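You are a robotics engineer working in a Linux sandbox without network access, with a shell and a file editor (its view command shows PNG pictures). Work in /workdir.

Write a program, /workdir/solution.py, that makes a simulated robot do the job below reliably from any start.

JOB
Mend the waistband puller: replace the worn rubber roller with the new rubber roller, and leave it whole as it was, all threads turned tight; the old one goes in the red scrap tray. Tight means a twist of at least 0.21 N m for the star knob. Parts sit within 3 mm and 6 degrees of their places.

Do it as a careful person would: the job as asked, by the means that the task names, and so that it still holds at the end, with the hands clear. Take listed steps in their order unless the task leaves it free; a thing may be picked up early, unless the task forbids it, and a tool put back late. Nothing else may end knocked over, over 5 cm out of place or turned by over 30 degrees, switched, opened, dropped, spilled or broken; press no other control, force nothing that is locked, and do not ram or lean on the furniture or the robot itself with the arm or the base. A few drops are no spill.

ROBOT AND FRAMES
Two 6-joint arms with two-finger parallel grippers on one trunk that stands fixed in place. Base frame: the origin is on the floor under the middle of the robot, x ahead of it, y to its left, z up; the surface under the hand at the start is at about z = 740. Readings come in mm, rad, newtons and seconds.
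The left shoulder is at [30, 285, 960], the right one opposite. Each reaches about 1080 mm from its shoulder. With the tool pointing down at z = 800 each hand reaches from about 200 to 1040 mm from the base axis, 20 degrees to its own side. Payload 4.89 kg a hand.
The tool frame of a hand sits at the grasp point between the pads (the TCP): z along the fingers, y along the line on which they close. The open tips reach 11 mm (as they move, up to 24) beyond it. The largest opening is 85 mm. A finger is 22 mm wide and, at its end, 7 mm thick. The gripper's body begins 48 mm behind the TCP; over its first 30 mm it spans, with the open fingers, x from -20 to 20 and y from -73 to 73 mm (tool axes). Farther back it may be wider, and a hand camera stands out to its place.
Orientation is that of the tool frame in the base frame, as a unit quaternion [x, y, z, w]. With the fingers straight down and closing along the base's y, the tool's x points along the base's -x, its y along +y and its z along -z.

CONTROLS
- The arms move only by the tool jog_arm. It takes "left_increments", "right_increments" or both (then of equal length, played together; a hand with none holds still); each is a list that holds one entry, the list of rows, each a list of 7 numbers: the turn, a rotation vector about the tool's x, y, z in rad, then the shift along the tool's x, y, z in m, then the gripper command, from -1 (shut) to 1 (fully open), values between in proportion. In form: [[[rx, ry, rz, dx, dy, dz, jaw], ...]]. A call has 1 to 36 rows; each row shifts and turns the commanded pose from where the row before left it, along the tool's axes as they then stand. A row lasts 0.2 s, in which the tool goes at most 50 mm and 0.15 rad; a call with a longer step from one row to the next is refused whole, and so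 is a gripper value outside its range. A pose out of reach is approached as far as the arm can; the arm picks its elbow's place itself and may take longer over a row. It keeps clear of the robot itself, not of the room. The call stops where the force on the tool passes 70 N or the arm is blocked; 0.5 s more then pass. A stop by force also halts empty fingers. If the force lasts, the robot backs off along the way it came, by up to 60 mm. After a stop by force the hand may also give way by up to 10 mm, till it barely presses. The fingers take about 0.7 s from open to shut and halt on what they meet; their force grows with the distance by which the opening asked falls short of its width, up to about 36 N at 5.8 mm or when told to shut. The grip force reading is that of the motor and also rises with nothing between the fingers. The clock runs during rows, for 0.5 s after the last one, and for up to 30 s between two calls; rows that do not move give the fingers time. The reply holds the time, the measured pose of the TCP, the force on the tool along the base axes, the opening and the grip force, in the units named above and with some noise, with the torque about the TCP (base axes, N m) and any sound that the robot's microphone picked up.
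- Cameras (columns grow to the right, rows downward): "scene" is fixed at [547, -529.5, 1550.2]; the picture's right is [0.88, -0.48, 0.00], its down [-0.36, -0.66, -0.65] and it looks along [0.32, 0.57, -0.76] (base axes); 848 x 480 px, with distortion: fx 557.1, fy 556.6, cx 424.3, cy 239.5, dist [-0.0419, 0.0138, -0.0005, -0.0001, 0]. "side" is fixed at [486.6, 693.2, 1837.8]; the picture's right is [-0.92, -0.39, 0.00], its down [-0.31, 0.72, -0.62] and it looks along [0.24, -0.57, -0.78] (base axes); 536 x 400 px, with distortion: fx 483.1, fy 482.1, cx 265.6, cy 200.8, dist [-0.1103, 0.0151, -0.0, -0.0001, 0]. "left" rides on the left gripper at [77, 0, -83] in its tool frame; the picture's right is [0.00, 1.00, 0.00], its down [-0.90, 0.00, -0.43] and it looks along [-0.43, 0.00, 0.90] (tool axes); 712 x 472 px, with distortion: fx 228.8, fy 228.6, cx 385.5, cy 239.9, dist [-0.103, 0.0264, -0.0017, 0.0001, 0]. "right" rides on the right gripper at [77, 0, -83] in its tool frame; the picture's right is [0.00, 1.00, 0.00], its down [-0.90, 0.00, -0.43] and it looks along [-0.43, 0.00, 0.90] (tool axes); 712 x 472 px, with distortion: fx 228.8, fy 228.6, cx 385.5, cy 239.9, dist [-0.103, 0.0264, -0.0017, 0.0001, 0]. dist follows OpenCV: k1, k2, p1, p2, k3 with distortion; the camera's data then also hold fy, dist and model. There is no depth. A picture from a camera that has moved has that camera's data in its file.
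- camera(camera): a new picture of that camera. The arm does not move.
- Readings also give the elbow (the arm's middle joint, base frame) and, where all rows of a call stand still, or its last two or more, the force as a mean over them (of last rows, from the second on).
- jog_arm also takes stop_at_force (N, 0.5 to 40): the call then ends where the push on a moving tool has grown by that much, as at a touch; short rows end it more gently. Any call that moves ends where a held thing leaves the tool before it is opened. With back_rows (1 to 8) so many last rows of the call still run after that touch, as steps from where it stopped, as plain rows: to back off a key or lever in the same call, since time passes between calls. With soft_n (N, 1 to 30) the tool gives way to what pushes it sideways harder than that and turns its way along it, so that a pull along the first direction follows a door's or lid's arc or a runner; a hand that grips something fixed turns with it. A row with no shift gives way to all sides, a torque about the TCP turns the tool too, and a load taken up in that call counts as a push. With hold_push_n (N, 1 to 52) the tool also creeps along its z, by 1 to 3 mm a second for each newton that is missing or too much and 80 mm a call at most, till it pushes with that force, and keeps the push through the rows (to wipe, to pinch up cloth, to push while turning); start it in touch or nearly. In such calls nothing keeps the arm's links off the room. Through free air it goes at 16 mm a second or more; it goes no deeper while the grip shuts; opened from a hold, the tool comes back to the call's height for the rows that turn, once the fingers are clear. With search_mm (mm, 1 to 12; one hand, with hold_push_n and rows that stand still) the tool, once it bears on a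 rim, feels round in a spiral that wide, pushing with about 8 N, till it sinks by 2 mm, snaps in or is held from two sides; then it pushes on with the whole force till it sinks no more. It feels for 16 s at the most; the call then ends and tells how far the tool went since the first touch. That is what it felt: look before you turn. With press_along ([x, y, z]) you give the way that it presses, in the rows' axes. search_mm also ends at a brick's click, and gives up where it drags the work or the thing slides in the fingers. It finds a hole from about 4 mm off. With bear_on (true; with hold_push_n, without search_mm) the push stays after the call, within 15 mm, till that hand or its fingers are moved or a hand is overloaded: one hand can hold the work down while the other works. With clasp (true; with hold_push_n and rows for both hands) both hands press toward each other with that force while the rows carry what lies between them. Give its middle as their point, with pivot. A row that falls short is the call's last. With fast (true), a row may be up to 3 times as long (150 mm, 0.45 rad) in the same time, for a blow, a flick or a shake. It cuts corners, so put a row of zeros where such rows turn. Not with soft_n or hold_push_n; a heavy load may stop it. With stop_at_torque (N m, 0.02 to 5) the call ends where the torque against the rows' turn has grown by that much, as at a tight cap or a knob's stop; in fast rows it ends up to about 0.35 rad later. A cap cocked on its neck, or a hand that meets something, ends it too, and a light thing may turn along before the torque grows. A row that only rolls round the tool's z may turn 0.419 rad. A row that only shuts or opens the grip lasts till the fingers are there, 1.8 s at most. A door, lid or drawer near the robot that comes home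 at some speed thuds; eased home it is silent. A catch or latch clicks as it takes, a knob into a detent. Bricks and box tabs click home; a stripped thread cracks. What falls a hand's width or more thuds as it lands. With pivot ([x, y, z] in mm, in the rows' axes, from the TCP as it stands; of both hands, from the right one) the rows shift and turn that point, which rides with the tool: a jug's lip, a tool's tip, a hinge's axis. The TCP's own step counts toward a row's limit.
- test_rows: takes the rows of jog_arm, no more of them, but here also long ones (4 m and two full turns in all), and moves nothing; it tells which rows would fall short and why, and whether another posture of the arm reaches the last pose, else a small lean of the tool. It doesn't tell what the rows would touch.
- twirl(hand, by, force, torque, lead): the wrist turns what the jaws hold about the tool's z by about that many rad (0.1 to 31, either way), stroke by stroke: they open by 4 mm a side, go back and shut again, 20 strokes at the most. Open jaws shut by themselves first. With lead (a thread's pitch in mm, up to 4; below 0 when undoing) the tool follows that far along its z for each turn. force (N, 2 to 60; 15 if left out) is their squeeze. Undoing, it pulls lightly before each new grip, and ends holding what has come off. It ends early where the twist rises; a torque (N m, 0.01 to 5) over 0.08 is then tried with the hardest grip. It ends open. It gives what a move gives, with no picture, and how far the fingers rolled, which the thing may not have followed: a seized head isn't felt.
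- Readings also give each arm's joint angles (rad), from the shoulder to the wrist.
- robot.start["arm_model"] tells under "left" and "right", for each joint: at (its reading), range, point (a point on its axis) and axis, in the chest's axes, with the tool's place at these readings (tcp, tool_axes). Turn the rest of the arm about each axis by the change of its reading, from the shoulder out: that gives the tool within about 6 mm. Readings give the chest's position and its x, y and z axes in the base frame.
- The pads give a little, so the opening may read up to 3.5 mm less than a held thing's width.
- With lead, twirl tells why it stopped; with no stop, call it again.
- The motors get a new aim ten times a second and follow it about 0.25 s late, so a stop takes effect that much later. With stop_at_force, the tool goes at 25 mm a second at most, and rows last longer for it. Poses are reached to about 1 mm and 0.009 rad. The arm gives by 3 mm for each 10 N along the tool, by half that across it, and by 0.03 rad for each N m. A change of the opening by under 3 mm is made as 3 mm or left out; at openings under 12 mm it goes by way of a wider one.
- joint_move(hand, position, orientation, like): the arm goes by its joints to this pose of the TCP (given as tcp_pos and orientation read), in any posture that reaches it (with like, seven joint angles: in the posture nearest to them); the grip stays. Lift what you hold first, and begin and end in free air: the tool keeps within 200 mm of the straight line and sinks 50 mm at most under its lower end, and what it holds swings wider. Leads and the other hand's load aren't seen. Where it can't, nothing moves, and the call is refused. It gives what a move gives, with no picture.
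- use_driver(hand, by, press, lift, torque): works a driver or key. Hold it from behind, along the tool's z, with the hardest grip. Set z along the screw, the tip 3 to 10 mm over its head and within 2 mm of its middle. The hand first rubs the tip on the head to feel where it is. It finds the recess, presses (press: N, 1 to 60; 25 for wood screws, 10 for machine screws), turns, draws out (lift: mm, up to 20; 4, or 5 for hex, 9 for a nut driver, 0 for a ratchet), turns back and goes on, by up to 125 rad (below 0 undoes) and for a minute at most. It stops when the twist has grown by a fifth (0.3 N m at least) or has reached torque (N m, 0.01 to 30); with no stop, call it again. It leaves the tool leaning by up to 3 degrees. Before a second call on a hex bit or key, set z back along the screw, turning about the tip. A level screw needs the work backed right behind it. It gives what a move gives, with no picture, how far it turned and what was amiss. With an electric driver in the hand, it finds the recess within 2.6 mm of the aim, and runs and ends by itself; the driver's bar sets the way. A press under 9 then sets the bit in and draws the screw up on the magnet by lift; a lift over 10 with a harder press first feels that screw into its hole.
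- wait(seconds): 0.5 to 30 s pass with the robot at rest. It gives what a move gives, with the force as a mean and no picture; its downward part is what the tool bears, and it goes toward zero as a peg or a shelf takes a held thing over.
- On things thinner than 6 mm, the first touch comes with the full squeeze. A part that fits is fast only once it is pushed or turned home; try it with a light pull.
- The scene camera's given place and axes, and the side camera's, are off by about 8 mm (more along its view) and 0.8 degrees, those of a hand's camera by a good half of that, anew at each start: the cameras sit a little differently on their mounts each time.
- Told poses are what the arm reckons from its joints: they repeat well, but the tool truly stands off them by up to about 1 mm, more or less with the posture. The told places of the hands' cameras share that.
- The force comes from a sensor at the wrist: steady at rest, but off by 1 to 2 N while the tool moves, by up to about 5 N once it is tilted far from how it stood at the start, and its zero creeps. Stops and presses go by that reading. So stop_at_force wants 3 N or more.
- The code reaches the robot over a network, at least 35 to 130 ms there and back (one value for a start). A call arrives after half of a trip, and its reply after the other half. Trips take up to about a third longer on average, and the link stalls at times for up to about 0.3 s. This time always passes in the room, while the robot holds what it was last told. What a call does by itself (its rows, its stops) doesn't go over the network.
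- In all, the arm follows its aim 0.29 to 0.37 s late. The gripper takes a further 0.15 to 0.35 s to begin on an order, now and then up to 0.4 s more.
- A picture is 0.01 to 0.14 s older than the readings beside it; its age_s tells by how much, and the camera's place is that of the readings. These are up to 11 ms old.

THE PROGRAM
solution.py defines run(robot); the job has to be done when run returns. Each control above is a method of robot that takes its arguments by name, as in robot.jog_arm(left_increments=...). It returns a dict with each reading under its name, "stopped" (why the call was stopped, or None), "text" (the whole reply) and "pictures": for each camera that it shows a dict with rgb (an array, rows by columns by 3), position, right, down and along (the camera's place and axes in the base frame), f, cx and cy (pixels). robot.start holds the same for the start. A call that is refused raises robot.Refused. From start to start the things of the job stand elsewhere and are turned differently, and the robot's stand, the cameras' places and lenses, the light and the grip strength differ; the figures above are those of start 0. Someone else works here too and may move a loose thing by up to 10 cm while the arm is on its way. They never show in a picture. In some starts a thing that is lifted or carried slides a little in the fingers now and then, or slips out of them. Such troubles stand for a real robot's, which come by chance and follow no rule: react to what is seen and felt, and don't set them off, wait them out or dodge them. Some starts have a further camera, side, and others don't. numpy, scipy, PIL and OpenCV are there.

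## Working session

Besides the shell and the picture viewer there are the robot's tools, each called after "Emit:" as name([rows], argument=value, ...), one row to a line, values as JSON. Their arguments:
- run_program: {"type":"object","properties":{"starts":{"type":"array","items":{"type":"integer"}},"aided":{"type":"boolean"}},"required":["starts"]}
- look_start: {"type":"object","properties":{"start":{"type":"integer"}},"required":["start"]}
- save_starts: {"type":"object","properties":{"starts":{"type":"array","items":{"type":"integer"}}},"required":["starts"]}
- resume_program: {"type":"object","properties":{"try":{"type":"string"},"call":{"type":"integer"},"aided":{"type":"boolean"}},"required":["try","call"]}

Start 0 reads:
t: 0.0
left_tcp_pos: [530.8, 178.9, 1061.7]
left_orientation: [0.0, 1.0, 0.0, -0.001]
left_force: [0.2, 0.0, 0.2]
left_ft_torque: [0.0, 0.03, 0.0]
left_opening: 85.1
left_grip_force: 0.0
left_joint angles: [0.216, 0.066, 0.0, 1.71, 1.775, 1.571, 0.216]
left_elbow: [86.0, 407.1, 1384.0]
right_tcp_pos: [493.9, -264.5, 1056.6]
right_orientation: [0.0, 1.0, 0.0, 0.001]
right_force: [0.2, 0.0, -0.2]
right_ft_torque: [-0.01, 0.02, 0.0]
right_opening: 85.1
right_grip_force: 0.1
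right_joint angles: [0.049, -0.099, 0.0, 1.887, 1.789, 1.571, 0.049]
right_elbow: [17.9, -415.0, 1382.9]
chest position: [0.1, -0.0, 960.0]
chest axes: [[1.0, 0.0, 0.0], [0.0, 1.0, 0.0], [0.0, 0.0, 1.0]]
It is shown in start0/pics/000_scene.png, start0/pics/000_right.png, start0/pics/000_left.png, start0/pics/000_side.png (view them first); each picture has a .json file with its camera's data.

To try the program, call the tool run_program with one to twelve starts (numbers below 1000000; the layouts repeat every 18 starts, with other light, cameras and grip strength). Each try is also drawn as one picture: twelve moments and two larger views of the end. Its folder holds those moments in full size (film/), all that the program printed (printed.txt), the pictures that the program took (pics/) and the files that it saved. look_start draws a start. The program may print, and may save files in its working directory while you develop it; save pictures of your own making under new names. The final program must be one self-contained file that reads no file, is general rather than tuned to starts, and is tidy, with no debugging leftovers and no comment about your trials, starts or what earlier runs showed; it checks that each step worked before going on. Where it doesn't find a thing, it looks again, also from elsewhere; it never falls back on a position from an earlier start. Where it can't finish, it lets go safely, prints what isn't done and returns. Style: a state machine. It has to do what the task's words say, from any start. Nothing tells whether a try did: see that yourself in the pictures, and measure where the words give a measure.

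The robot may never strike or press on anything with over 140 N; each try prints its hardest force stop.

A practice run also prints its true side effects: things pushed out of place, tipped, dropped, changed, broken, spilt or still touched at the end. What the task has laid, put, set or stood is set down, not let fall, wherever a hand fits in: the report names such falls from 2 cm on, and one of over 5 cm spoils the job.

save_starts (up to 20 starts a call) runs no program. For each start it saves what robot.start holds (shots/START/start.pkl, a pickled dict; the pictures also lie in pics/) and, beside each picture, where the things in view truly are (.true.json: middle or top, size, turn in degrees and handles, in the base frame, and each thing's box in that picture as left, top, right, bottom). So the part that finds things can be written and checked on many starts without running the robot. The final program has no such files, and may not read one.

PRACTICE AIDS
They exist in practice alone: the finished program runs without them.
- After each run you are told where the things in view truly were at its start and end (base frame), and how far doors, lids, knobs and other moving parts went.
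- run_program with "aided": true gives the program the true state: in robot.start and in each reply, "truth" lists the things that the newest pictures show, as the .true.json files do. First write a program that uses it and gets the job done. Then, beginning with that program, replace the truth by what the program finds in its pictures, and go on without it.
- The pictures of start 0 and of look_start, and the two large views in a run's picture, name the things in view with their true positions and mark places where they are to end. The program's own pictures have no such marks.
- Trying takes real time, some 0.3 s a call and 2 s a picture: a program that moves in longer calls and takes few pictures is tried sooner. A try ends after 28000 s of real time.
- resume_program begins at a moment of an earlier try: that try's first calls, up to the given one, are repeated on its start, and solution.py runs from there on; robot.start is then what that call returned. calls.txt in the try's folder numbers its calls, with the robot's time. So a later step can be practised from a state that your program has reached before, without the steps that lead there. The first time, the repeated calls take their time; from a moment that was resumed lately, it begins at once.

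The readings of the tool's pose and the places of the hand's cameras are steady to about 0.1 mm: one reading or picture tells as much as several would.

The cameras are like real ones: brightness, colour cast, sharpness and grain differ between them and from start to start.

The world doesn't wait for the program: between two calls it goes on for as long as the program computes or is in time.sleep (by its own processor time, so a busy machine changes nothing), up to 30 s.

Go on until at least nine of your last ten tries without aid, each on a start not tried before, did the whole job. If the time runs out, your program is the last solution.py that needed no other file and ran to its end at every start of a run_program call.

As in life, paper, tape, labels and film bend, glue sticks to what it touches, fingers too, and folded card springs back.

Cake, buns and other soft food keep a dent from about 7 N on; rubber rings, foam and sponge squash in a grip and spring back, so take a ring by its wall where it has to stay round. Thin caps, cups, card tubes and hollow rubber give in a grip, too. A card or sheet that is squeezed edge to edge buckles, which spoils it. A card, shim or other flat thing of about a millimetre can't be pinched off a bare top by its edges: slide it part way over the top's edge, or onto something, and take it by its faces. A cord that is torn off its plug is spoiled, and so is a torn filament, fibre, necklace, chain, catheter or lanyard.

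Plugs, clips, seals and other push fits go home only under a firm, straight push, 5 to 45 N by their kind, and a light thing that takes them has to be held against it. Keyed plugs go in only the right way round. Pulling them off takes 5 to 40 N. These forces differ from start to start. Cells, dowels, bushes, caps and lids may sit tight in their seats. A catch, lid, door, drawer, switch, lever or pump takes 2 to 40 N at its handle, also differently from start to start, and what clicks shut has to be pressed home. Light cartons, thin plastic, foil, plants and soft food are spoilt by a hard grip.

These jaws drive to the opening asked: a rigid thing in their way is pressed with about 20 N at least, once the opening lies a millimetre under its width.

```bash
cd /workdir; ls -laR . | head -60; for f in start0/pics/*.json; do echo $f; cat $f; echo; done; nproc; free -g; python3 -V; pip list 2>/dev/null
```

```text
.:
total 16
drwxr-xr-x  4 agent agent 4096 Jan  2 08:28 .
drwxr-xr-x 22 root  root  4096 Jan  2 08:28 ..
drwxr-xr-x  2 agent agent 4096 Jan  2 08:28 pics
drwxr-xr-x  3 agent agent 4096 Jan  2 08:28 start0

./pics:
total 8
drwxr-xr-x 2 agent agent 4096 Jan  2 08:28 .
drwxr-xr-x 4 agent agent 4096 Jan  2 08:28 ..

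./start0:
total 12
drwxr-xr-x 3 agent agent 4096 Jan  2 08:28 .
drwxr-xr-x 4 agent agent 4096 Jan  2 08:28 ..
drwxr-xr-x 2 agent agent 4096 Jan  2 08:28 pics

./start0/pics:
total 1692
drwxr-xr-x 2 agent agent   4096 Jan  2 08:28 .
drwxr-xr-x 3 agent agent   4096 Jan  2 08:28 ..
-rw-r--r-- 1 agent agent    273 Jan  1  1970 000_left.json
-rw-r--r-- 1 agent agent 476386 Jan  1  1970 000_left.png
-rw-r--r-- 1 agent agent    273 Jan  1  1970 000_right.json
-rw-r--r-- 1 agent agent 349500 Jan  1  1970 000_right.png
-rw-r--r-- 1 agent agent    275 Jan  1  1970 000_scene.json
-rw-r--r-- 1 agent agent 559746 Jan  1  1970 000_scene.png
-rw-r--r-- 1 agent agent    274 Jan  1  1970 000_side.json
-rw-r--r-- 1 agent agent 311978 Jan  1  1970 000_side.png
start0/pics/000_left.json
{"position": [454.3, 178.4, 1144.9], "right": [-0.0002, 1.0, -0.0006], "down": [0.9041, 0.0005, 0.4271], "along": [0.4271, -0.0005, -0.9041], "f": 228.8, "cx": 385.5, "cy": 239.9, "fy": 228.6, "dist": [-0.103, 0.0264, -0.0017, 0.0001, 0], "model": "radial", "age_s": 0.108}
start0/pics/000_right.json
{"position": [417.0, -265.6, 1140.5], "right": [-0.0017, 1.0, -0.0002], "down": [0.9032, 0.0016, 0.4293], "along": [0.4293, 0.0006, -0.9032], "f": 228.8, "cx": 385.5, "cy": 239.9, "fy": 228.6, "dist": [-0.103, 0.0264, -0.0017, 0.0001, 0], "model": "radial", "age_s": 0.132}
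start0/pics/000_scene.json
{"position": [547.0, -529.5, 1550.2], "right": [0.8764, -0.4816, 0.0], "down": [-0.3643, -0.6629, -0.6541], "along": [0.315, 0.5732, -0.7564], "f": 557.1, "cx": 424.3, "cy": 239.5, "fy": 556.6, "dist": [-0.0419, 0.0138, -0.0005, -0.0001, 0], "model": "radial", "age_s": 0.13}
start0/pics/000_side.json
{"position": [486.6, 693.2, 1837.8], "right": [-0.9209, -0.3898, 0.0], "down": [-0.3057, 0.7222, -0.6205], "along": [0.2418, -0.5714, -0.7842], "f": 483.1, "cx": 265.6, "cy": 200.8, "fy": 482.1, "dist": [-0.1103, 0.0151, -0.0, -0.0001, 0], "model": "radial", "age_s": 0.127}
2
               total        used        free      shared  buff/cache   available
Mem:               3           0           3           0           0           3
Swap:              0           0           0
Python 3.13.15
```

View /workdir/start0/pics/000_scene.png

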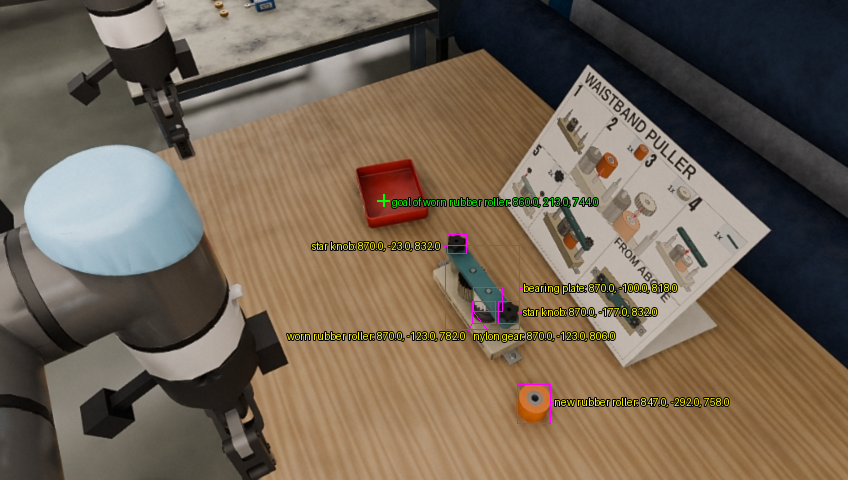

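View /workdir/start0/pics/000_right.png

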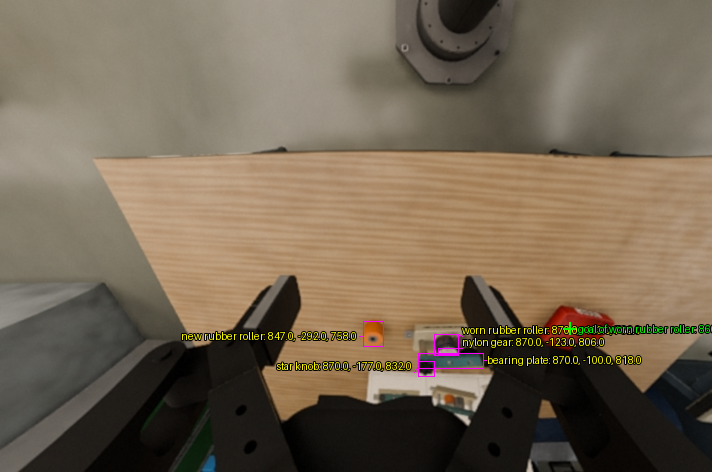

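View /workdir/start0/pics/000_left.png

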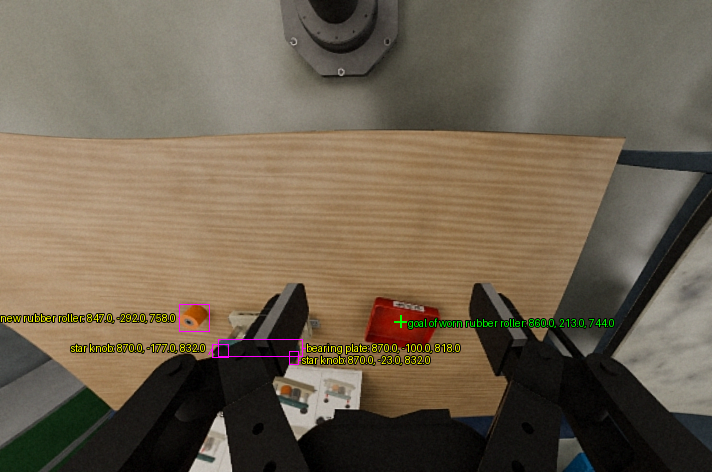

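View /workdir/start0/pics/000_side.png

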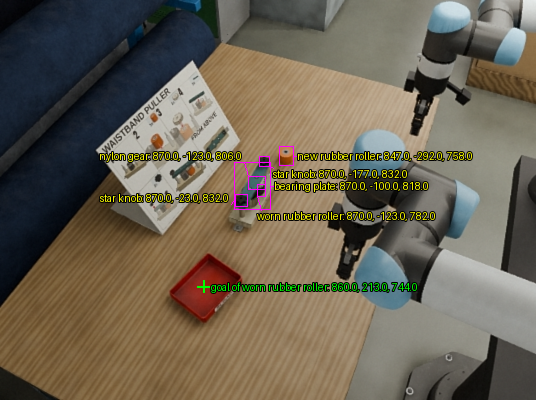

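Emit:
save_starts(starts=[0,1,2,3,4,5,6,7,8,9,10,11,12,13,14,15,16,17])

```text
shots/0: start.pkl, pics/000_scene.true.json, pics/000_right.true.json, pics/000_left.true.json, pics/000_side.true.json
shots/1: start.pkl, pics/000_scene.true.json, pics/000_right.true.json, pics/000_left.true.json, pics/000_side.true.json
shots/2: start.pkl, pics/000_scene.true.json, pics/000_right.true.json, pics/000_left.true.json, pics/000_side.true.json
shots/3: start.pkl, pics/000_scene.true.json, pics/000_right.true.json, pics/000_left.true.json, pics/000_side.true.json
shots/4: start.pkl, pics/000_scene.true.json, pics/000_right.true.json, pics/000_left.true.json, pics/000_side.true.json
shots/5: start.pkl, pics/000_scene.true.json, pics/000_right.true.json, pics/000_left.true.json, pics/000_side.true.json
shots/6: start.pkl, pics/000_scene.true.json, pics/000_right.true.json, pics/000_left.true.json, pics/000_side.true.json
shots/7: start.pkl, pics/000_scene.true.json, pics/000_right.true.json, pics/000_left.true.json, pics/000_side.true.json
shots/8: start.pkl, pics/000_scene.true.json, pics/000_right.true.json, pics/000_left.true.json, pics/000_side.true.json
shots/9: start.pkl, pics/000_scene.true.json, pics/000_right.true.json, pics/000_left.true.json, pics/000_side.true.json
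shots/10: start.pkl, pics/000_scene.true.json, pics/000_right.true.json, pics/000_left.true.json, pics/000_side.true.json
shots/11: start.pkl, pics/000_scene.true.json, pics/000_right.true.json, pics/000_left.true.json, pics/000_side.true.json
shots/12: start.pkl, pics/000_scene.true.json, pics/000_right.true.json, pics/000_left.true.json, pics/000_side.true.json
shots/13: start.pkl, pics/000_scene.true.json, pics/000_right.true.json, pics/000_left.true.json, pics/000_side.true.json
shots/14: start.pkl, pics/000_scene.true.json, pics/000_right.true.json, pics/000_left.true.json, pics/000_side.true.json
shots/15: start.pkl, pics/000_scene.true.json, pics/000_right.true.json, pics/000_left.true.json, pics/000_side.true.json
shots/16: start.pkl, pics/000_scene.true.json, pics/000_right.true.json, pics/000_left.true.json, pics/000_side.true.json
shots/17: start.pkl, pics/000_scene.true.json, pics/000_right.true.json, pics/000_left.true.json, pics/000_side.true.json
```

```bash
cd /workdir; ls -R shots | head -40; python3 -c "
import numpy, scipy, cv2, PIL
print(numpy.__version__, scipy.__version__, cv2.__version__, PIL.__version__)"; python3 -c "import matplotlib" ; python3 -c "import torch"; python3 -c "import sklearn"; which gcc g++
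```

```text
shots:
0
1
10
11
12
13
14
15
16
17
2
3
4
5
6
7
8
9

shots/0:
pics
start.pkl

shots/0/pics:
000_left.json
000_left.png
000_left.true.json
000_right.json
000_right.png
000_right.true.json
000_scene.json
000_scene.png
000_scene.true.json
000_side.json
000_side.png
000_side.true.json

shots/1:
pics
2.3.5 1.16.1 4.12.0 12.3.0Traceback (most recent call last):
  File "<string>", line 1, in <module>
    import matplotlib
ModuleNotFoundError: No module named 'matplotlib'
Traceback (most recent call last):
  File "<string>", line 1, in <module>
    import torch
ModuleNotFoundError: No module named 'torch'
Traceback (most recent call last):
  File "<string>", line 1, in <module>
    import sklearn
ModuleNotFoundError: No module named 'sklearn'
which: no gcc in (/usr/local/sbin:/usr/local/bin:/usr/sbin:/usr/bin:/sbin:/bin)
which: no g++ in (/usr/local/sbin:/usr/local/bin:/usr/sbin:/usr/bin:/sbin:/bin)
```

```bash
cd /workdir; cat shots/0/pics/000_scene.true.json; echo; python3 -c "
import pickle, json
s=pickle.load(open('shots/0/start.pkl','rb'))
for k,v in s.items():
    if k=='pictures':
        for c,p in v.items(): print(c,{a:(b if a!='rgb' else b.shape) for a,b in p.items()})
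    else: print(k, v)
"
```

```text
{"time_s": 0.0, "things": [{"name": "new rubber roller", "centre": [847.0, -292.0, 758.0], "size": [46.0, 46.0, 36.0], "yaw": 43.0, "tilt": 0, "foot_top_z": [740.0, 776.0], "box": [517, 384, 550, 423]}, {"name": "nylon gear", "centre": [870.0, -123.0, 806.0], "size": [46.0, 46.0, 12.0], "yaw": -90.0, "tilt": 0, "foot_top_z": [800.0, 812.0], "box": [473, 287, 502, 311]}, {"name": "bearing plate", "centre": [870.0, -100.0, 818.0], "size": [182.0, 32.0, 10.0], "yaw": -90.0, "tilt": 0, "foot_top_z": [813.0, 823.0], "box": [445, 245, 519, 329]}, {"name": "star knob", "centre": [870.0, -23.0, 832.0], "size": [31.0, 31.0, 19.0], "yaw": -90.0, "tilt": 0, "foot_top_z": [823.0, 842.0], "box": [447, 234, 466, 253]}, {"name": "star knob", "centre": [870.0, -177.0, 832.0], "size": [31.0, 31.0, 19.0], "yaw": -90.0, "tilt": 0, "foot_top_z": [823.0, 842.0], "box": [498, 301, 519, 323]}, {"name": "worn rubber roller", "centre": [870.0, -123.0, 782.0], "size": [46.0, 46.0, 36.0], "yaw": -90.0, "tilt": 0, "foot_top_z": [764.0, 800.0], "box": [472, 301, 495, 323]}, {"name": "red scrap tray", "top": [860.0, 213.0, 744.0], "size": [138.0, 108.0], "yaw": -105.0}]}
stopped None
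text t: 0.0
left_tcp_pos: [530.8, 178.9, 1061.7]
left_orientation: [0.0, 1.0, 0.0, -0.001]
left_force: [0.2, 0.0, 0.2]
left_ft_torque: [0.0, 0.03, 0.0]
left_opening: 85.1
left_grip_force: 0.0
left_joint angles: [0.216, 0.066, 0.0, 1.71, 1.775, 1.571, 0.216]
left_elbow: [86.0, 407.1, 1384.0]
right_tcp_pos: [493.9, -264.5, 1056.6]
right_orientation: [0.0, 1.0, 0.0, 0.001]
right_force: [0.2, 0.0, -0.2]
right_ft_torque: [-0.01, 0.02, 0.0]
right_opening: 85.1
right_grip_force: 0.1
right_joint angles: [0.049, -0.099, 0.0, 1.887, 1.789, 1.571, 0.049]
right_elbow: [17.9, -415.0, 1382.9]
chest position: [0.1, -0.0, 960.0]
chest axes: [[1.0, 0.0, 0.0], [0.0, 1.0, 0.0], [0.0, 0.0, 1.0]]
t 0.0
left_tcp_pos [530.8, 178.9, 1061.7]
left_orientation [0.0, 1.0, 0.0, -0.001]
left_force [0.2, 0.0, 0.2]
left_ft_torque [0.0, 0.03, 0.0]
left_opening 85.1
left_grip_force 0.0
left_joint angles [0.216, 0.066, 0.0, 1.71, 1.775, 1.571, 0.216]
left_elbow [86.0, 407.1, 1384.0]
right_tcp_pos [493.9, -264.5, 1056.6]
right_orientation [0.0, 1.0, 0.0, 0.001]
right_force [0.2, 0.0, -0.2]
right_ft_torque [-0.01, 0.02, 0.0]
right_opening 85.1
right_grip_force 0.1
right_joint angles [0.049, -0.099, 0.0, 1.887, 1.789, 1.571, 0.049]
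right_elbow [17.9, -415.0, 1382.9]
chest position [0.1, -0.0, 960.0]
chest axes [[1.0, 0.0, 0.0], [0.0, 1.0, 0.0], [0.0, 0.0, 1.0]]
scene {'position': array([ 547. , -529.5, 1550.2]), 'right': array([ 0.8764, -0.4816,  0.    ]), 'down': array([-0.3643, -0.6629, -0.6541]), 'along': array([ 0.315 ,  0.5732, -0.7564]), 'f': 557.1, 'cx': 424.3, 'cy': 239.5, 'fy': 556.6, 'dist': array([-0.0419,  0.0138, -0.0005, -0.0001,  0.    ]), 'model': 'radial', 'age_s': 0.13, 'rgb': (480, 848, 3)}
right {'position': array([ 417. , -265.6, 1140.5]), 'right': array([-1.7e-03,  1.0e+00, -2.0e-04]), 'down': array([0.9032, 0.0016, 0.4293]), 'along': array([ 4.293e-01,  6.000e-04, -9.032e-01]), 'f': 228.8, 'cx': 385.5, 'cy': 239.9, 'fy': 228.6, 'dist': array([-1.03e-01,  2.64e-02, -1.70e-03,  1.00e-04,  0.00e+00]), 'model': 'radial', 'age_s': 0.132, 'rgb': (472, 712, 3)}
left {'position': array([ 454.3,  178.4, 1144.9]), 'right': array([-2.e-04,  1.e+00, -6.e-04]), 'down': array([9.041e-01, 5.000e-04, 4.271e-01]), 'along': array([ 4.271e-01, -5.000e-04, -9.041e-01]), 'f': 228.8, 'cx': 385.5, 'cy': 239.9, 'fy': 228.6, 'dist': array([-1.03e-01,  2.64e-02, -1.70e-03,  1.00e-04,  0.00e+00]), 'model': 'radial', 'age_s': 0.108, 'rgb': (472, 712, 3)}
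side {'position': array([ 486.6,  693.2, 1837.8]), 'right': array([-0.9209, -0.3898,  0.    ]), 'down': array([-0.3057,  0.7222, -0.6205]), 'along': array([ 0.2418, -0.5714, -0.7842]), 'f': 483.1, 'cx': 265.6, 'cy': 200.8, 'fy': 482.1, 'dist': array([-1.103e-01,  1.510e-02, -0.000e+00, -1.000e-04,  0.000e+00]), 'model': 'radial', 'age_s': 0.127, 'rgb': (400, 536, 3)}
arm_model {'left': {'at': [0.21712, 0.0665, 0.00017, 1.71025, 1.77535, 1.5701, 0.2166], 'range': [[-2.96706, 2.96706], [-1.65806, 1.95477], [0.0, 0.0], [0.03491, 2.86234], [-1.15192, 4.76475], [-2.96706, 2.96706], [-3.05433, 3.05433]], 'point': [[60.0, 420.0, 0.0], [30.3, 285.2, 0.0], [30.3, 285.2, 0.0], [86.1, 407.1, 424.1], [460.8, 324.4, 343.9], [433.4, 200.4, 343.9], [530.9, 178.8, 243.8]], 'axis': [[0.0, 0.0, -1.0], [0.2155, 0.9765, 0.0], [0.0, 0.0, 0.0], [0.2155, 0.9765, 0.0], [-0.2155, -0.9765, 0.0], [0.9765, -0.2155, -0.0014], [0.0015, 0.0003, 1.0]], 'slides': [False, False, False, False, False, False, False], 'tcp': [530.7, 178.8, 101.7], 'tool_axes': [[-1.0, 0.0006, 0.0015], [0.0006, 1.0, -0.0003], [-0.0015, -0.0003, -1.0]]}, 'right': {'at': [0.04887, -0.09913, 0.0, 1.88705, 1.78914, 1.57062, 0.048], 'range': [[-2.96706, 2.96706], [-1.65806, 1.95477], [0.0, 0.0], [0.03491, 2.86234], [-1.15192, 4.76475], [-2.96706, 2.96706], [-3.05433, 3.05433]], 'point': [[60.0, -420.0, 0.0], [53.3, -282.2, 0.0], [53.3, -282.2, 0.0], [17.7, -415.1, 422.9], [400.0, -396.4, 338.4], [393.8, -269.5, 338.4], [493.8, -264.6, 238.5]], 'axis': [[0.0, 0.0, 1.0], [-0.0488, 0.9988, 0.0], [0.0, 0.0, 0.0], [-0.0488, 0.9988, 0.0], [0.0488, -0.9988, 0.0], [-0.9988, -0.0488, -0.001], [0.001, 0.0002, -1.0]], 'slides': [False, False, False, False, False, False, False], 'tcp': [493.9, -264.6, 96.5], 'tool_axes': [[-1.0, -0.0008, -0.001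], [-0.0008, 1.0, 0.0002], [0.001, 0.0002, -1.0]]}}
```

```bash
cd /workdir; mkdir -p v; python3 -c "
import cv2, numpy as np
ims=[cv2.imread(f'shots/{i}/pics/000_scene.png') for i in range(18)]
print([i.shape for i in ims])
for k in range(3):
    g=np.vstack([np.hstack(ims[6*k+2*r:6*k+2*r+2]) for r in range(3)])
    cv2.imwrite(f'v/scenes{k}.png',g)
"
```

```text
[(480, 848, 3), (480, 848, 3), (480, 848, 3), (480, 848, 3), (480, 848, 3), (480, 848, 3), (480, 848, 3), (480, 848, 3), (480, 848, 3), (480, 848, 3), (480, 848, 3), (480, 848, 3), (480, 848, 3), (480, 848, 3), (480, 848, 3), (480, 848, 3), (480, 848, 3), (480, 848, 3)]
```

View /workdir/v/scenes0.png

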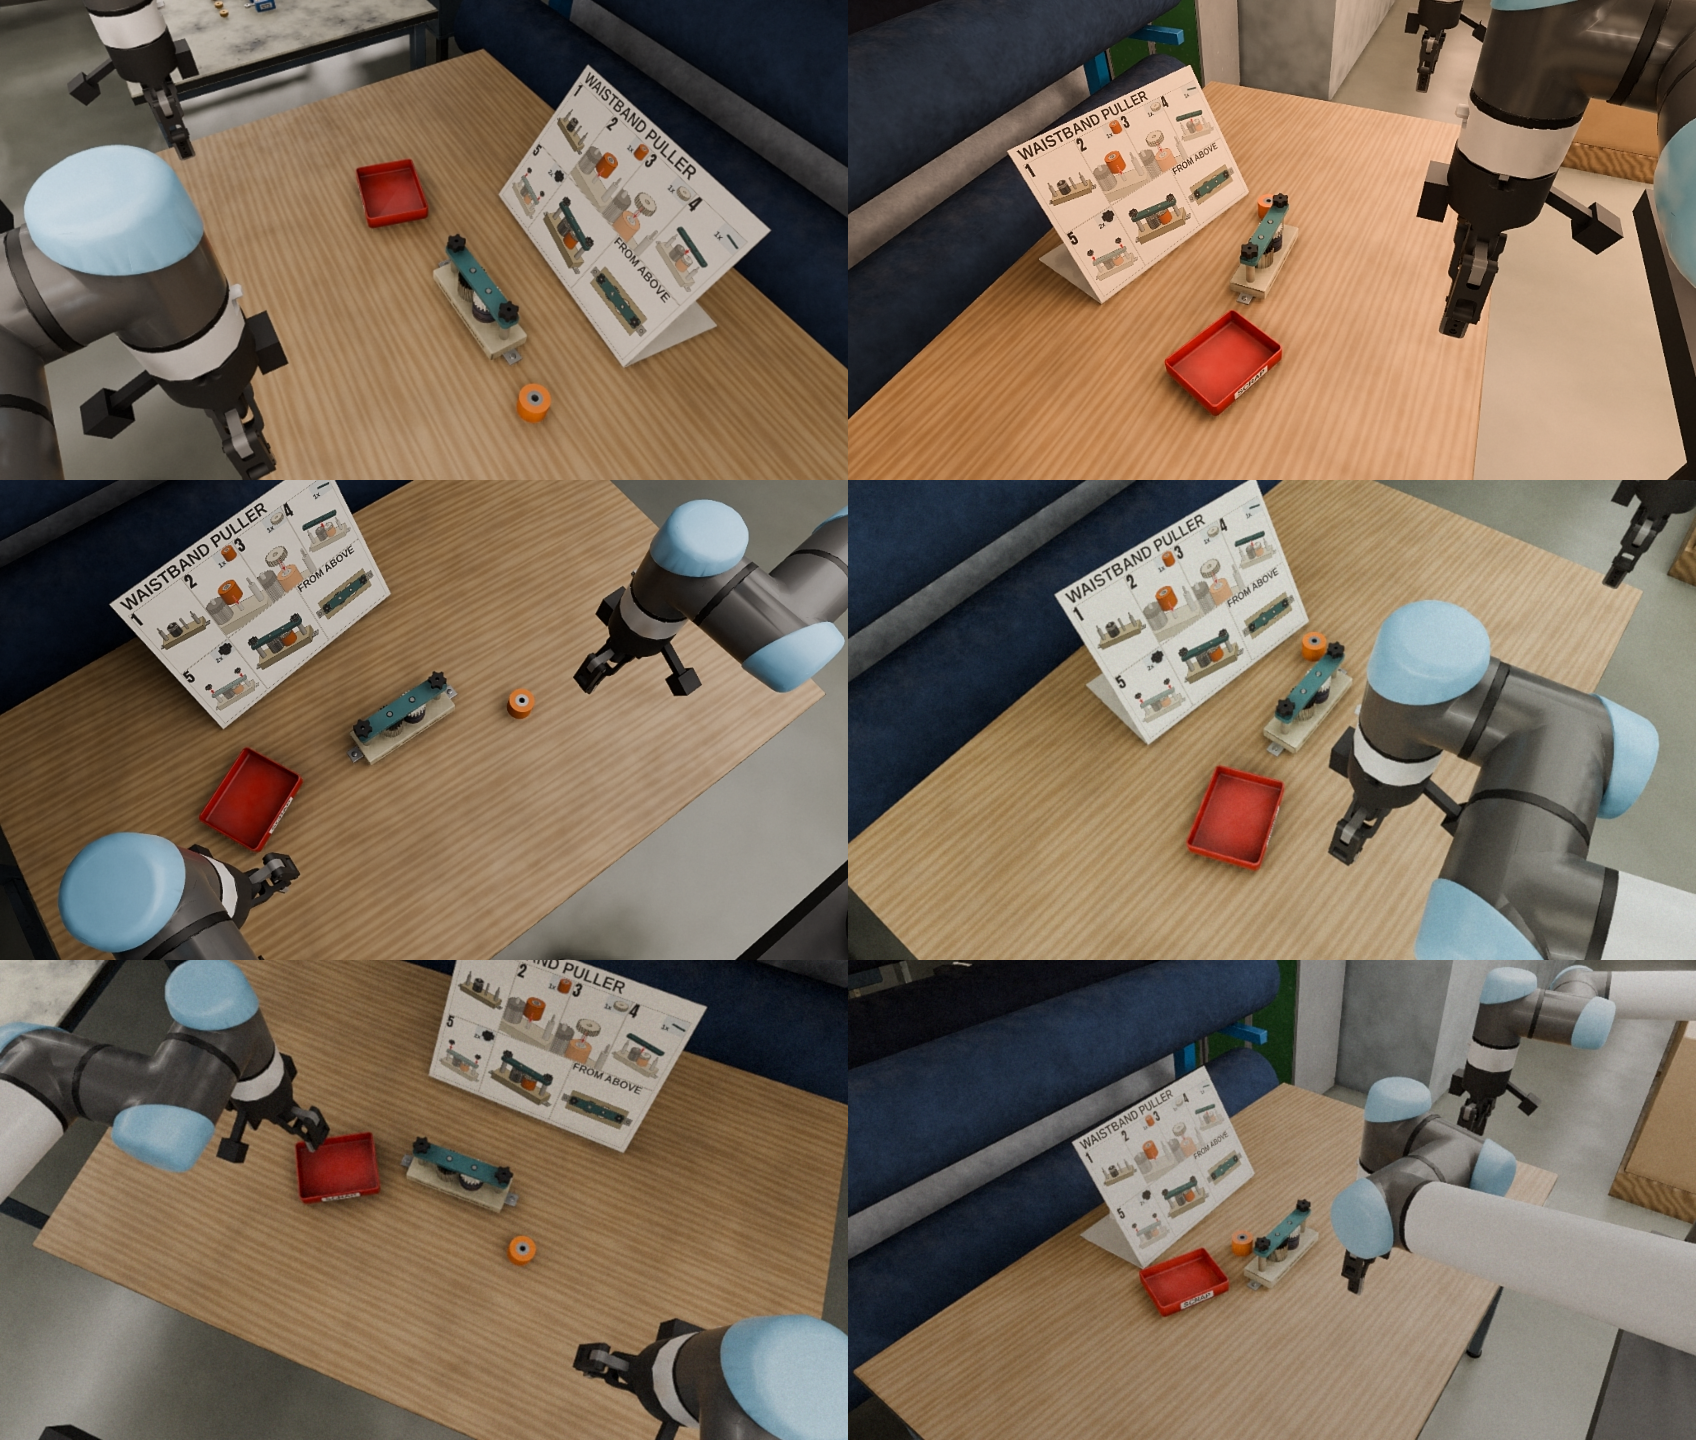

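View /workdir/v/scenes1.png

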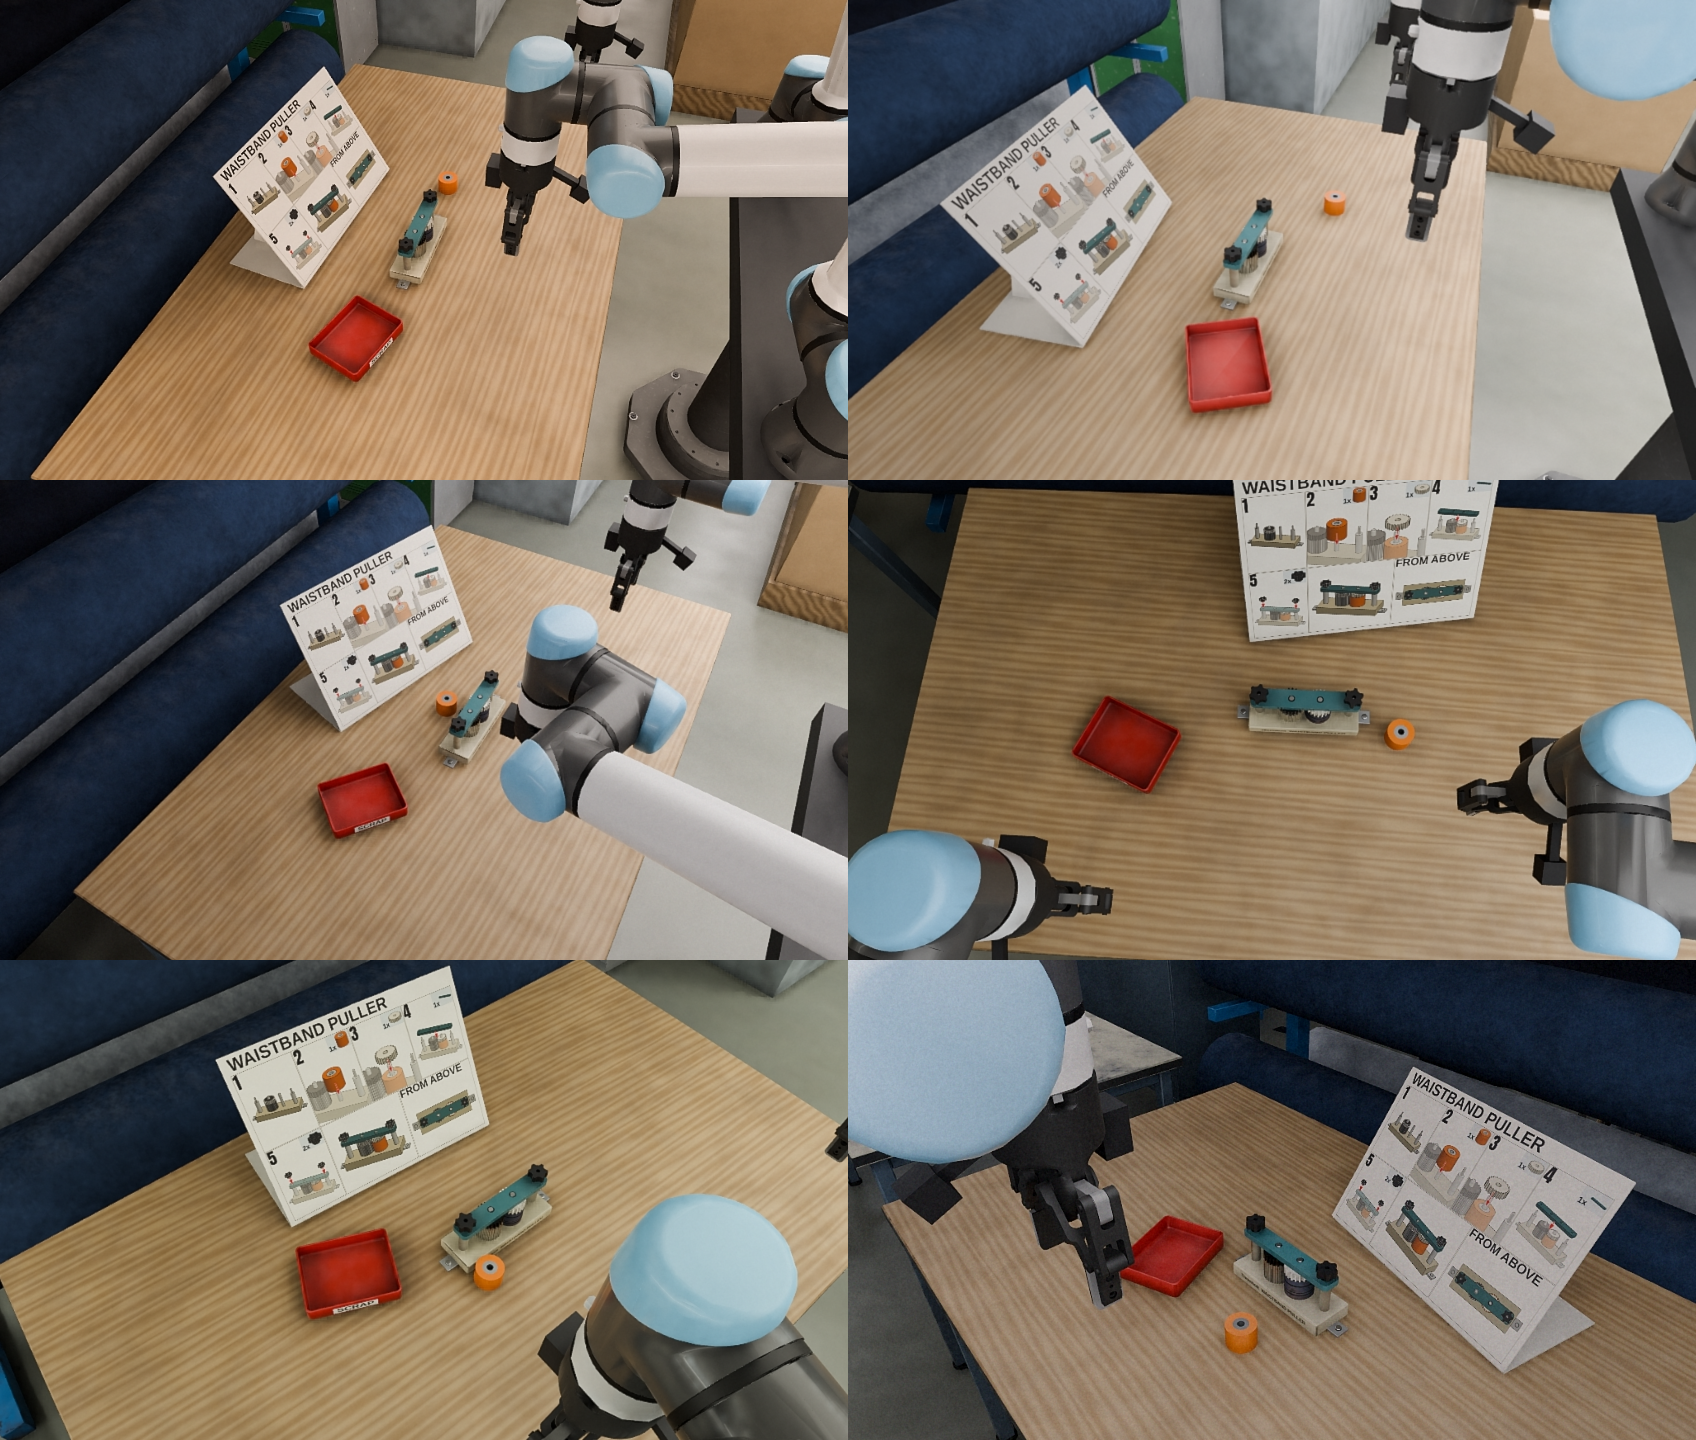

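View /workdir/v/scenes2.png

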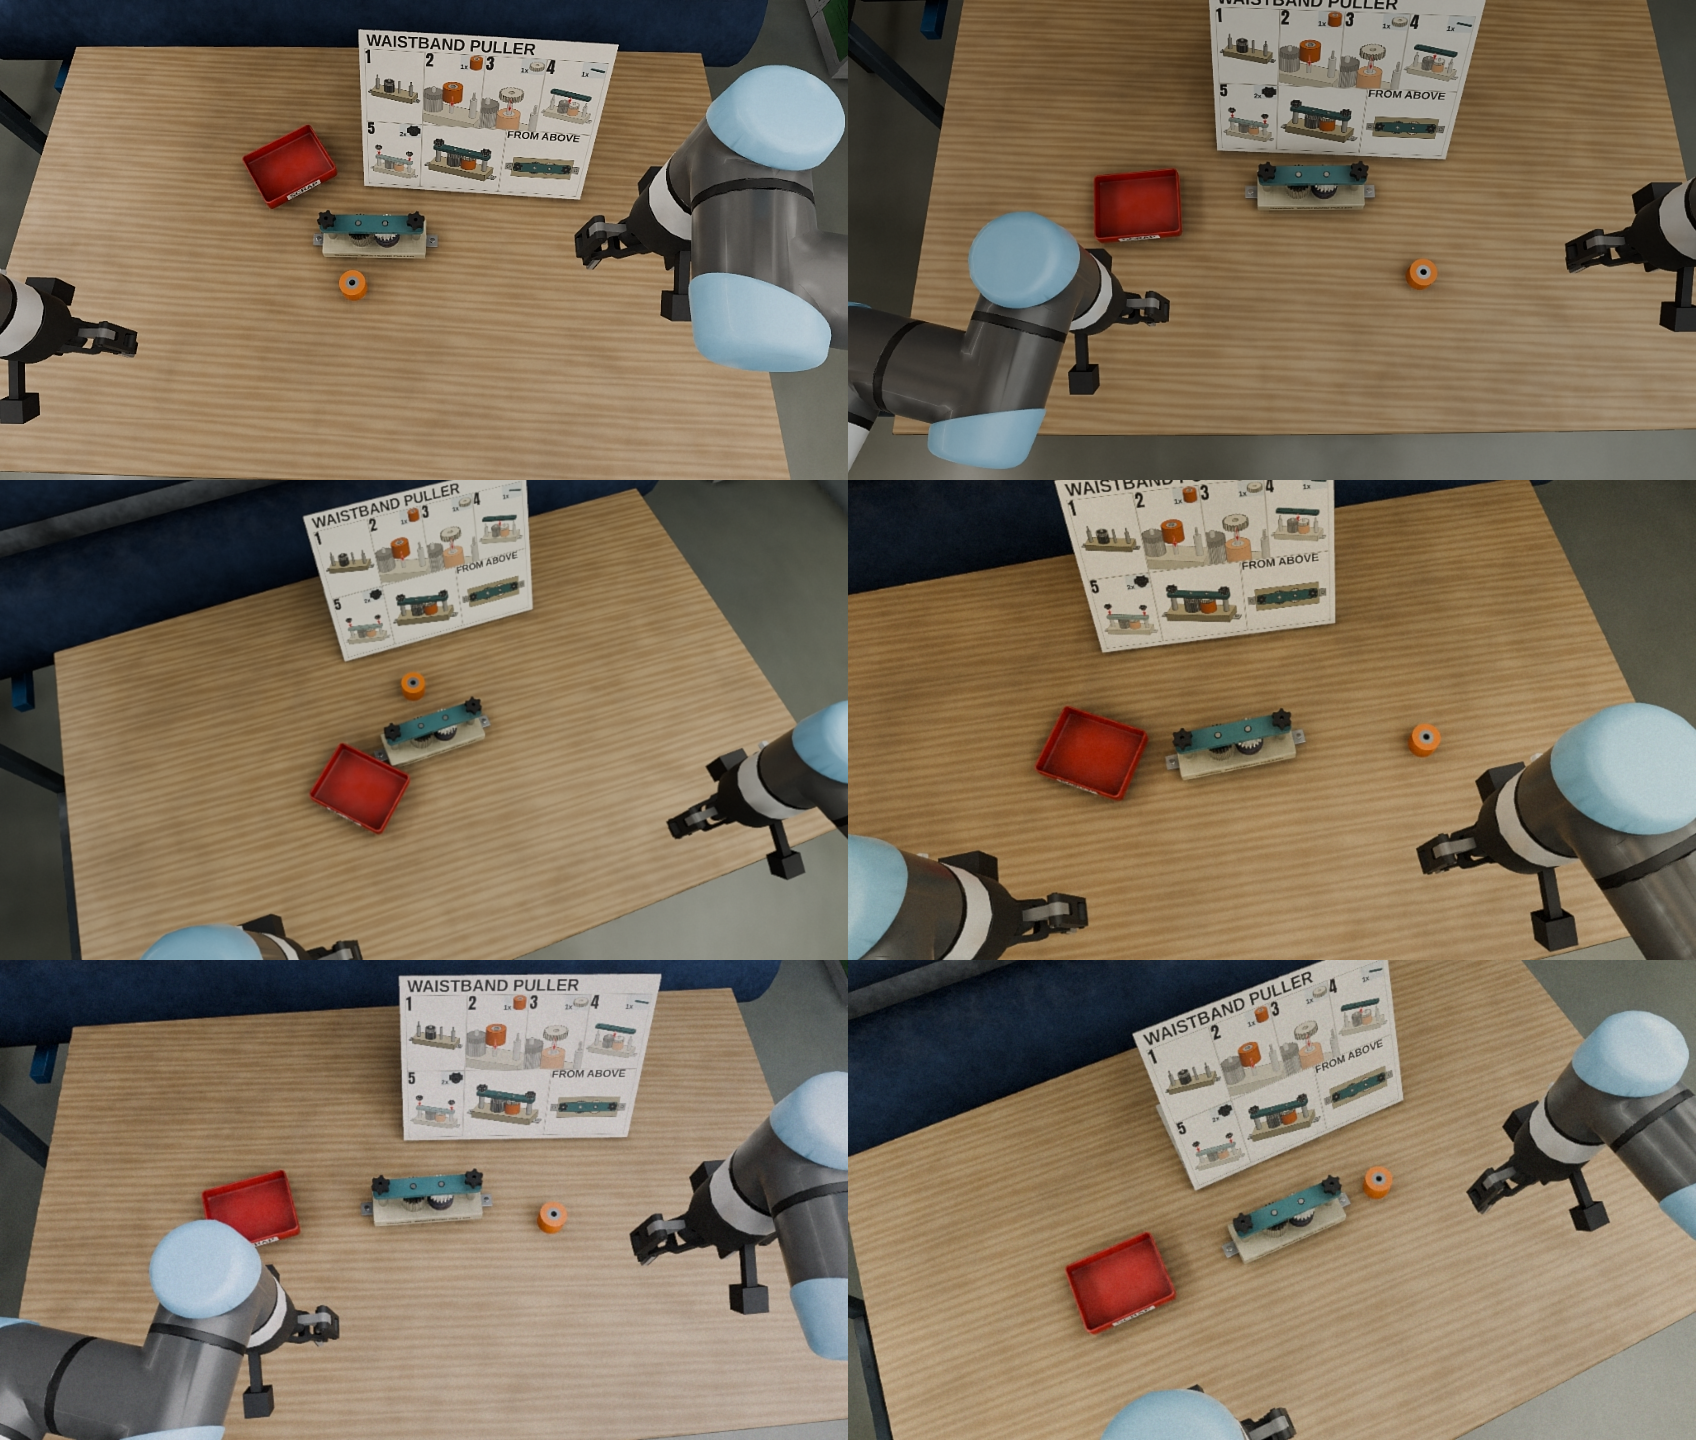

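```bash
cd /workdir; python3 -c "
import pickle, json, glob
for i in range(18):
    s=pickle.load(open(f'shots/{i}/start.pkl','rb'))
    th={}
    for f in glob.glob(f'shots/{i}/pics/*.true.json'):
        for t in json.load(open(f))['things']:
            th[(t['name'],tuple(t.get('centre',t.get('top'))))]=t
    print(i, s['left_tcp_pos'], s['right_tcp_pos'], s['chest position'], list(s['pictures']), s['pictures']['scene']['position'], round(s['pictures']['left']['f']), round(s['pictures']['right']['f']))
    print('    '+'; '.join(f\"{k[0][:6]} {[int(a) for a in k[1]]} {int(t['yaw'])}\" for k,t in sorted(th.items())))
"
```

```text
0 [530.8, 178.9, 1061.7] [493.9, -264.5, 1056.6] [0.1, -0.0, 960.0] ['scene', 'right', 'left', 'side'] [ 547.  -529.5 1550.2] 229 229
    bearin [870, -100, 818] -90; new ru [847, -292, 758] 43; nylon  [870, -123, 806] -90; red sc [860, 213, 744] -105; star k [870, -177, 832] -90; star k [870, -23, 832] -90; worn r [870, -123, 782] -90
1 [553.4, 213.4, 1095.6] [662.4, -420.8, 1021.7] [-0.2, 0.1, 960.0] ['scene', 'right', 'left', 'side'] [ 603.   584.  1448.5] 229 229
    bearin [870, -100, 818] -90; new ru [919, -241, 758] -71; nylon  [870, -123, 806] -90; red sc [844, 148, 744] -112; star k [870, -177, 832] -90; star k [870, -23, 832] -90; worn r [870, -123, 782] -90
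2 [628.2, 326.6, 1095.0] [624.5, -229.1, 1041.3] [-0.0, -0.0, 960.1] ['scene', 'right', 'left', 'side'] [ 494.7  164.1 1758.5] 229 229
    bearin [820, 0, 818] -90; new ru [720, -196, 758] 79; nylon  [820, -23, 806] -90; red sc [851, 300, 744] -63; red sc [851, 300, 755] -63; star k [820, -77, 832] -90; star k [820, 77, 832] -90; worn r [820, -23, 782] -90
3 [631.1, 358.7, 1032.9] [536.9, -162.7, 1079.4] [0.1, 0.1, 960.0] ['scene', 'right', 'left', 'side'] [ 573.5  625.1 1607.6] 229 229
    bearin [870, 100, 818] -90; new ru [940, -20, 758] 136; nylon  [870, 77, 806] -90; red sc [841, 352, 744] -70; red sc [841, 352, 755] -70; star k [870, 23, 832] -90; star k [870, 177, 832] -90; worn r [870, 77, 782] -90
4 [685.1, 331.4, 1023.3] [527.5, -187.8, 1088.5] [0.0, -0.0, 960.0] ['scene', 'right', 'left', 'side'] [ 441.1   19.1 1714.6] 229 229
    bearin [820, 100, 818] -90; new ru [726, -54, 758] 170; nylon  [820, 77, 806] -90; red sc [752, 323, 744] -59; red sc [752, 323, 755] -59; star k [820, 23, 832] -90; star k [820, 177, 832] -90; worn r [820, 77, 782] -90
5 [538.5, 154.3, 1025.1] [524.0, -198.1, 1079.5] [0.0, -0.0, 960.0] ['scene', 'right', 'left', 'side'] [ 301.2  785.5 1660.5] 229 229
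    bearin [820, -50, 818] -90; new ru [906, -20, 758] 168; nylon  [820, -73, 806] -90; red sc [935, 140, 744] -114; star k [820, -127, 832] -90; star k [820, 27, 832] -90; worn r [820, -73, 782] -90
6 [579.7, 357.9, 1082.5] [546.6, -123.8, 1046.3] [-0.1, 0.0, 960.0] ['scene', 'right', 'left', 'side'] [ 485.9 1019.6 1742. ] 229 229
    bearin [820, 150, 818] -90; new ru [822, -66, 758] -177; nylon  [820, 127, 806] -90; red sc [856, 419, 744] -106; red sc [856, 419, 755] -106; star k [820, 73, 832] -90; star k [820, 227, 832] -90; worn r [820, 127, 782] -90
7 [583.7, 216.0, 1093.2] [664.1, -227.5, 1034.3] [-0.0, 0.1, 959.8] ['scene', 'right', 'left', 'side'] [ 577.4  704.3 1407.9] 229 229
    bearin [870, 0, 818] -90; new ru [766, -241, 758] 70; nylon  [870, -23, 806] -90; red sc [819, 234, 744] -61; red sc [819, 234, 755] -61; star k [870, -77, 832] -90; star k [870, 77, 832] -90; worn r [870, -23, 782] -90
8 [610.5, 112.9, 1025.9] [615.0, -318.3, 1078.1] [-0.0, -0.0, 960.0] ['scene', 'right', 'left', 'side'] [ 488.6  655.2 1772.9] 229 229
    bearin [820, -150, 818] -90; new ru [899, -174, 758] -97; nylon  [820, -173, 806] -90; red sc [923, 132, 744] -128; red sc [923, 132, 755] -128; star k [820, -227, 832] -90; star k [820, -73, 832] -90; worn r [820, -173, 782] -90
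9 [532.5, 176.3, 1091.1] [663.5, -340.3, 1042.4] [0.1, 0.1, 960.1] ['scene', 'right', 'left', 'side'] [ 534.5  -63.3 1783. ] 229 229
    bearin [870, -100, 818] -90; new ru [835, -265, 758] 54; nylon  [870, -123, 806] -90; red sc [797, 202, 744] -114; red sc [797, 202, 755] -114; star k [870, -177, 832] -90; star k [870, -23, 832] -90; worn r [870, -123, 782] -90
10 [538.2, 155.0, 1091.3] [561.3, -330.3, 1108.8] [-0.0, -0.0, 959.9] ['scene', 'right', 'left', 'side'] [ 508.7  342.9 1633.4] 229 229
    bearin [870, -100, 818] -90; new ru [810, -27, 758] 88; nylon  [870, -123, 806] -90; red sc [950, 149, 744] -114; star k [870, -177, 832] -90; star k [870, -23, 832] -90; worn r [870, -123, 782] -90
11 [583.7, 245.0, 1045.6] [503.1, -247.6, 1102.3] [0.1, 0.1, 960.1] ['scene', 'right', 'left', 'side'] [ 368.8 -616.1 1407.8] 229 229
    bearin [870, -100, 818] -90; new ru [751, -129, 758] -51; nylon  [870, -123, 806] -90; red sc [778, 87, 744] -158; red sc [778, 87, 755] -158; star k [870, -177, 832] -90; star k [870, -23, 832] -90; worn r [870, -123, 782] -90
12 [559.0, 265.2, 1029.0] [655.4, -380.4, 1115.3] [-0.0, -0.0, 960.1] ['scene', 'right', 'left', 'side'] [ 439.7 -148.2 1701.4] 229 229
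    bearin [820, -50, 818] -90; new ru [726, -16, 758] -63; nylon  [820, -73, 806] -90; red sc [969, 125, 744] -58; star k [820, -127, 832] -90; star k [820, 27, 832] -90; worn r [820, -73, 782] -90
13 [594.6, 160.6, 1040.2] [646.2, -433.2, 1087.3] [-0.1, 0.0, 959.9] ['scene', 'right', 'left', 'side'] [ 477.6  -35.8 1763.2] 229 229
    bearin [870, -100, 818] -90; new ru [711, -286, 758] 159; nylon  [870, -123, 806] -90; red sc [841, 207, 744] -85; red sc [841, 207, 755] -85; star k [870, -177, 832] -90; star k [870, -23, 832] -90; worn r [870, -123, 782] -90
14 [526.4, 377.8, 1103.4] [535.1, -166.8, 1017.3] [-0.1, -0.0, 960.1] ['scene', 'right', 'left', 'side'] [ 496.7  243.5 1733.7] 229 229
    bearin [870, 100, 818] -90; new ru [982, 101, 758] 176; nylon  [870, 77, 806] -90; red sc [817, 262, 744] -137; star k [870, 23, 832] -90; star k [870, 177, 832] -90; worn r [870, 77, 782] -90
15 [554.9, 286.3, 1109.6] [536.4, -164.5, 1099.3] [0.1, 0.0, 959.9] ['scene', 'right', 'left', 'side'] [ 474.5   61.4 1711.3] 229 229
    bearin [820, 50, 818] -90; new ru [763, -256, 758] 7; nylon  [820, 27, 806] -90; red sc [858, 281, 744] -121; star k [820, -27, 832] -90; star k [820, 127, 832] -90; worn r [820, 27, 782] -90
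16 [540.7, 149.4, 1021.8] [585.7, -317.1, 1102.0] [0.1, 0.0, 960.1] ['scene', 'right', 'left', 'side'] [ 385.1    3.5 1743.9] 229 229
    bearin [820, -50, 818] -90; new ru [771, -264, 758] -45; nylon  [820, -73, 806] -90; red sc [822, 259, 744] -77; red sc [822, 259, 755] -77; star k [820, -127, 832] -90; star k [820, 27, 832] -90; worn r [820, -73, 782] -90
17 [516.0, 218.8, 1115.3] [648.5, -224.0, 1037.6] [0.2, 0.0, 960.0] ['scene', 'right', 'left', 'side'] [ 497.   162.6 1742.3] 229 229
    bearin [820, 0, 818] -90; new ru [818, -172, 758] 141; nylon  [820, -23, 806] -90; red sc [838, 292, 744] -90; star k [820, -77, 832] -90; star k [820, 77, 832] -90; worn r [820, -23, 782] -90
```

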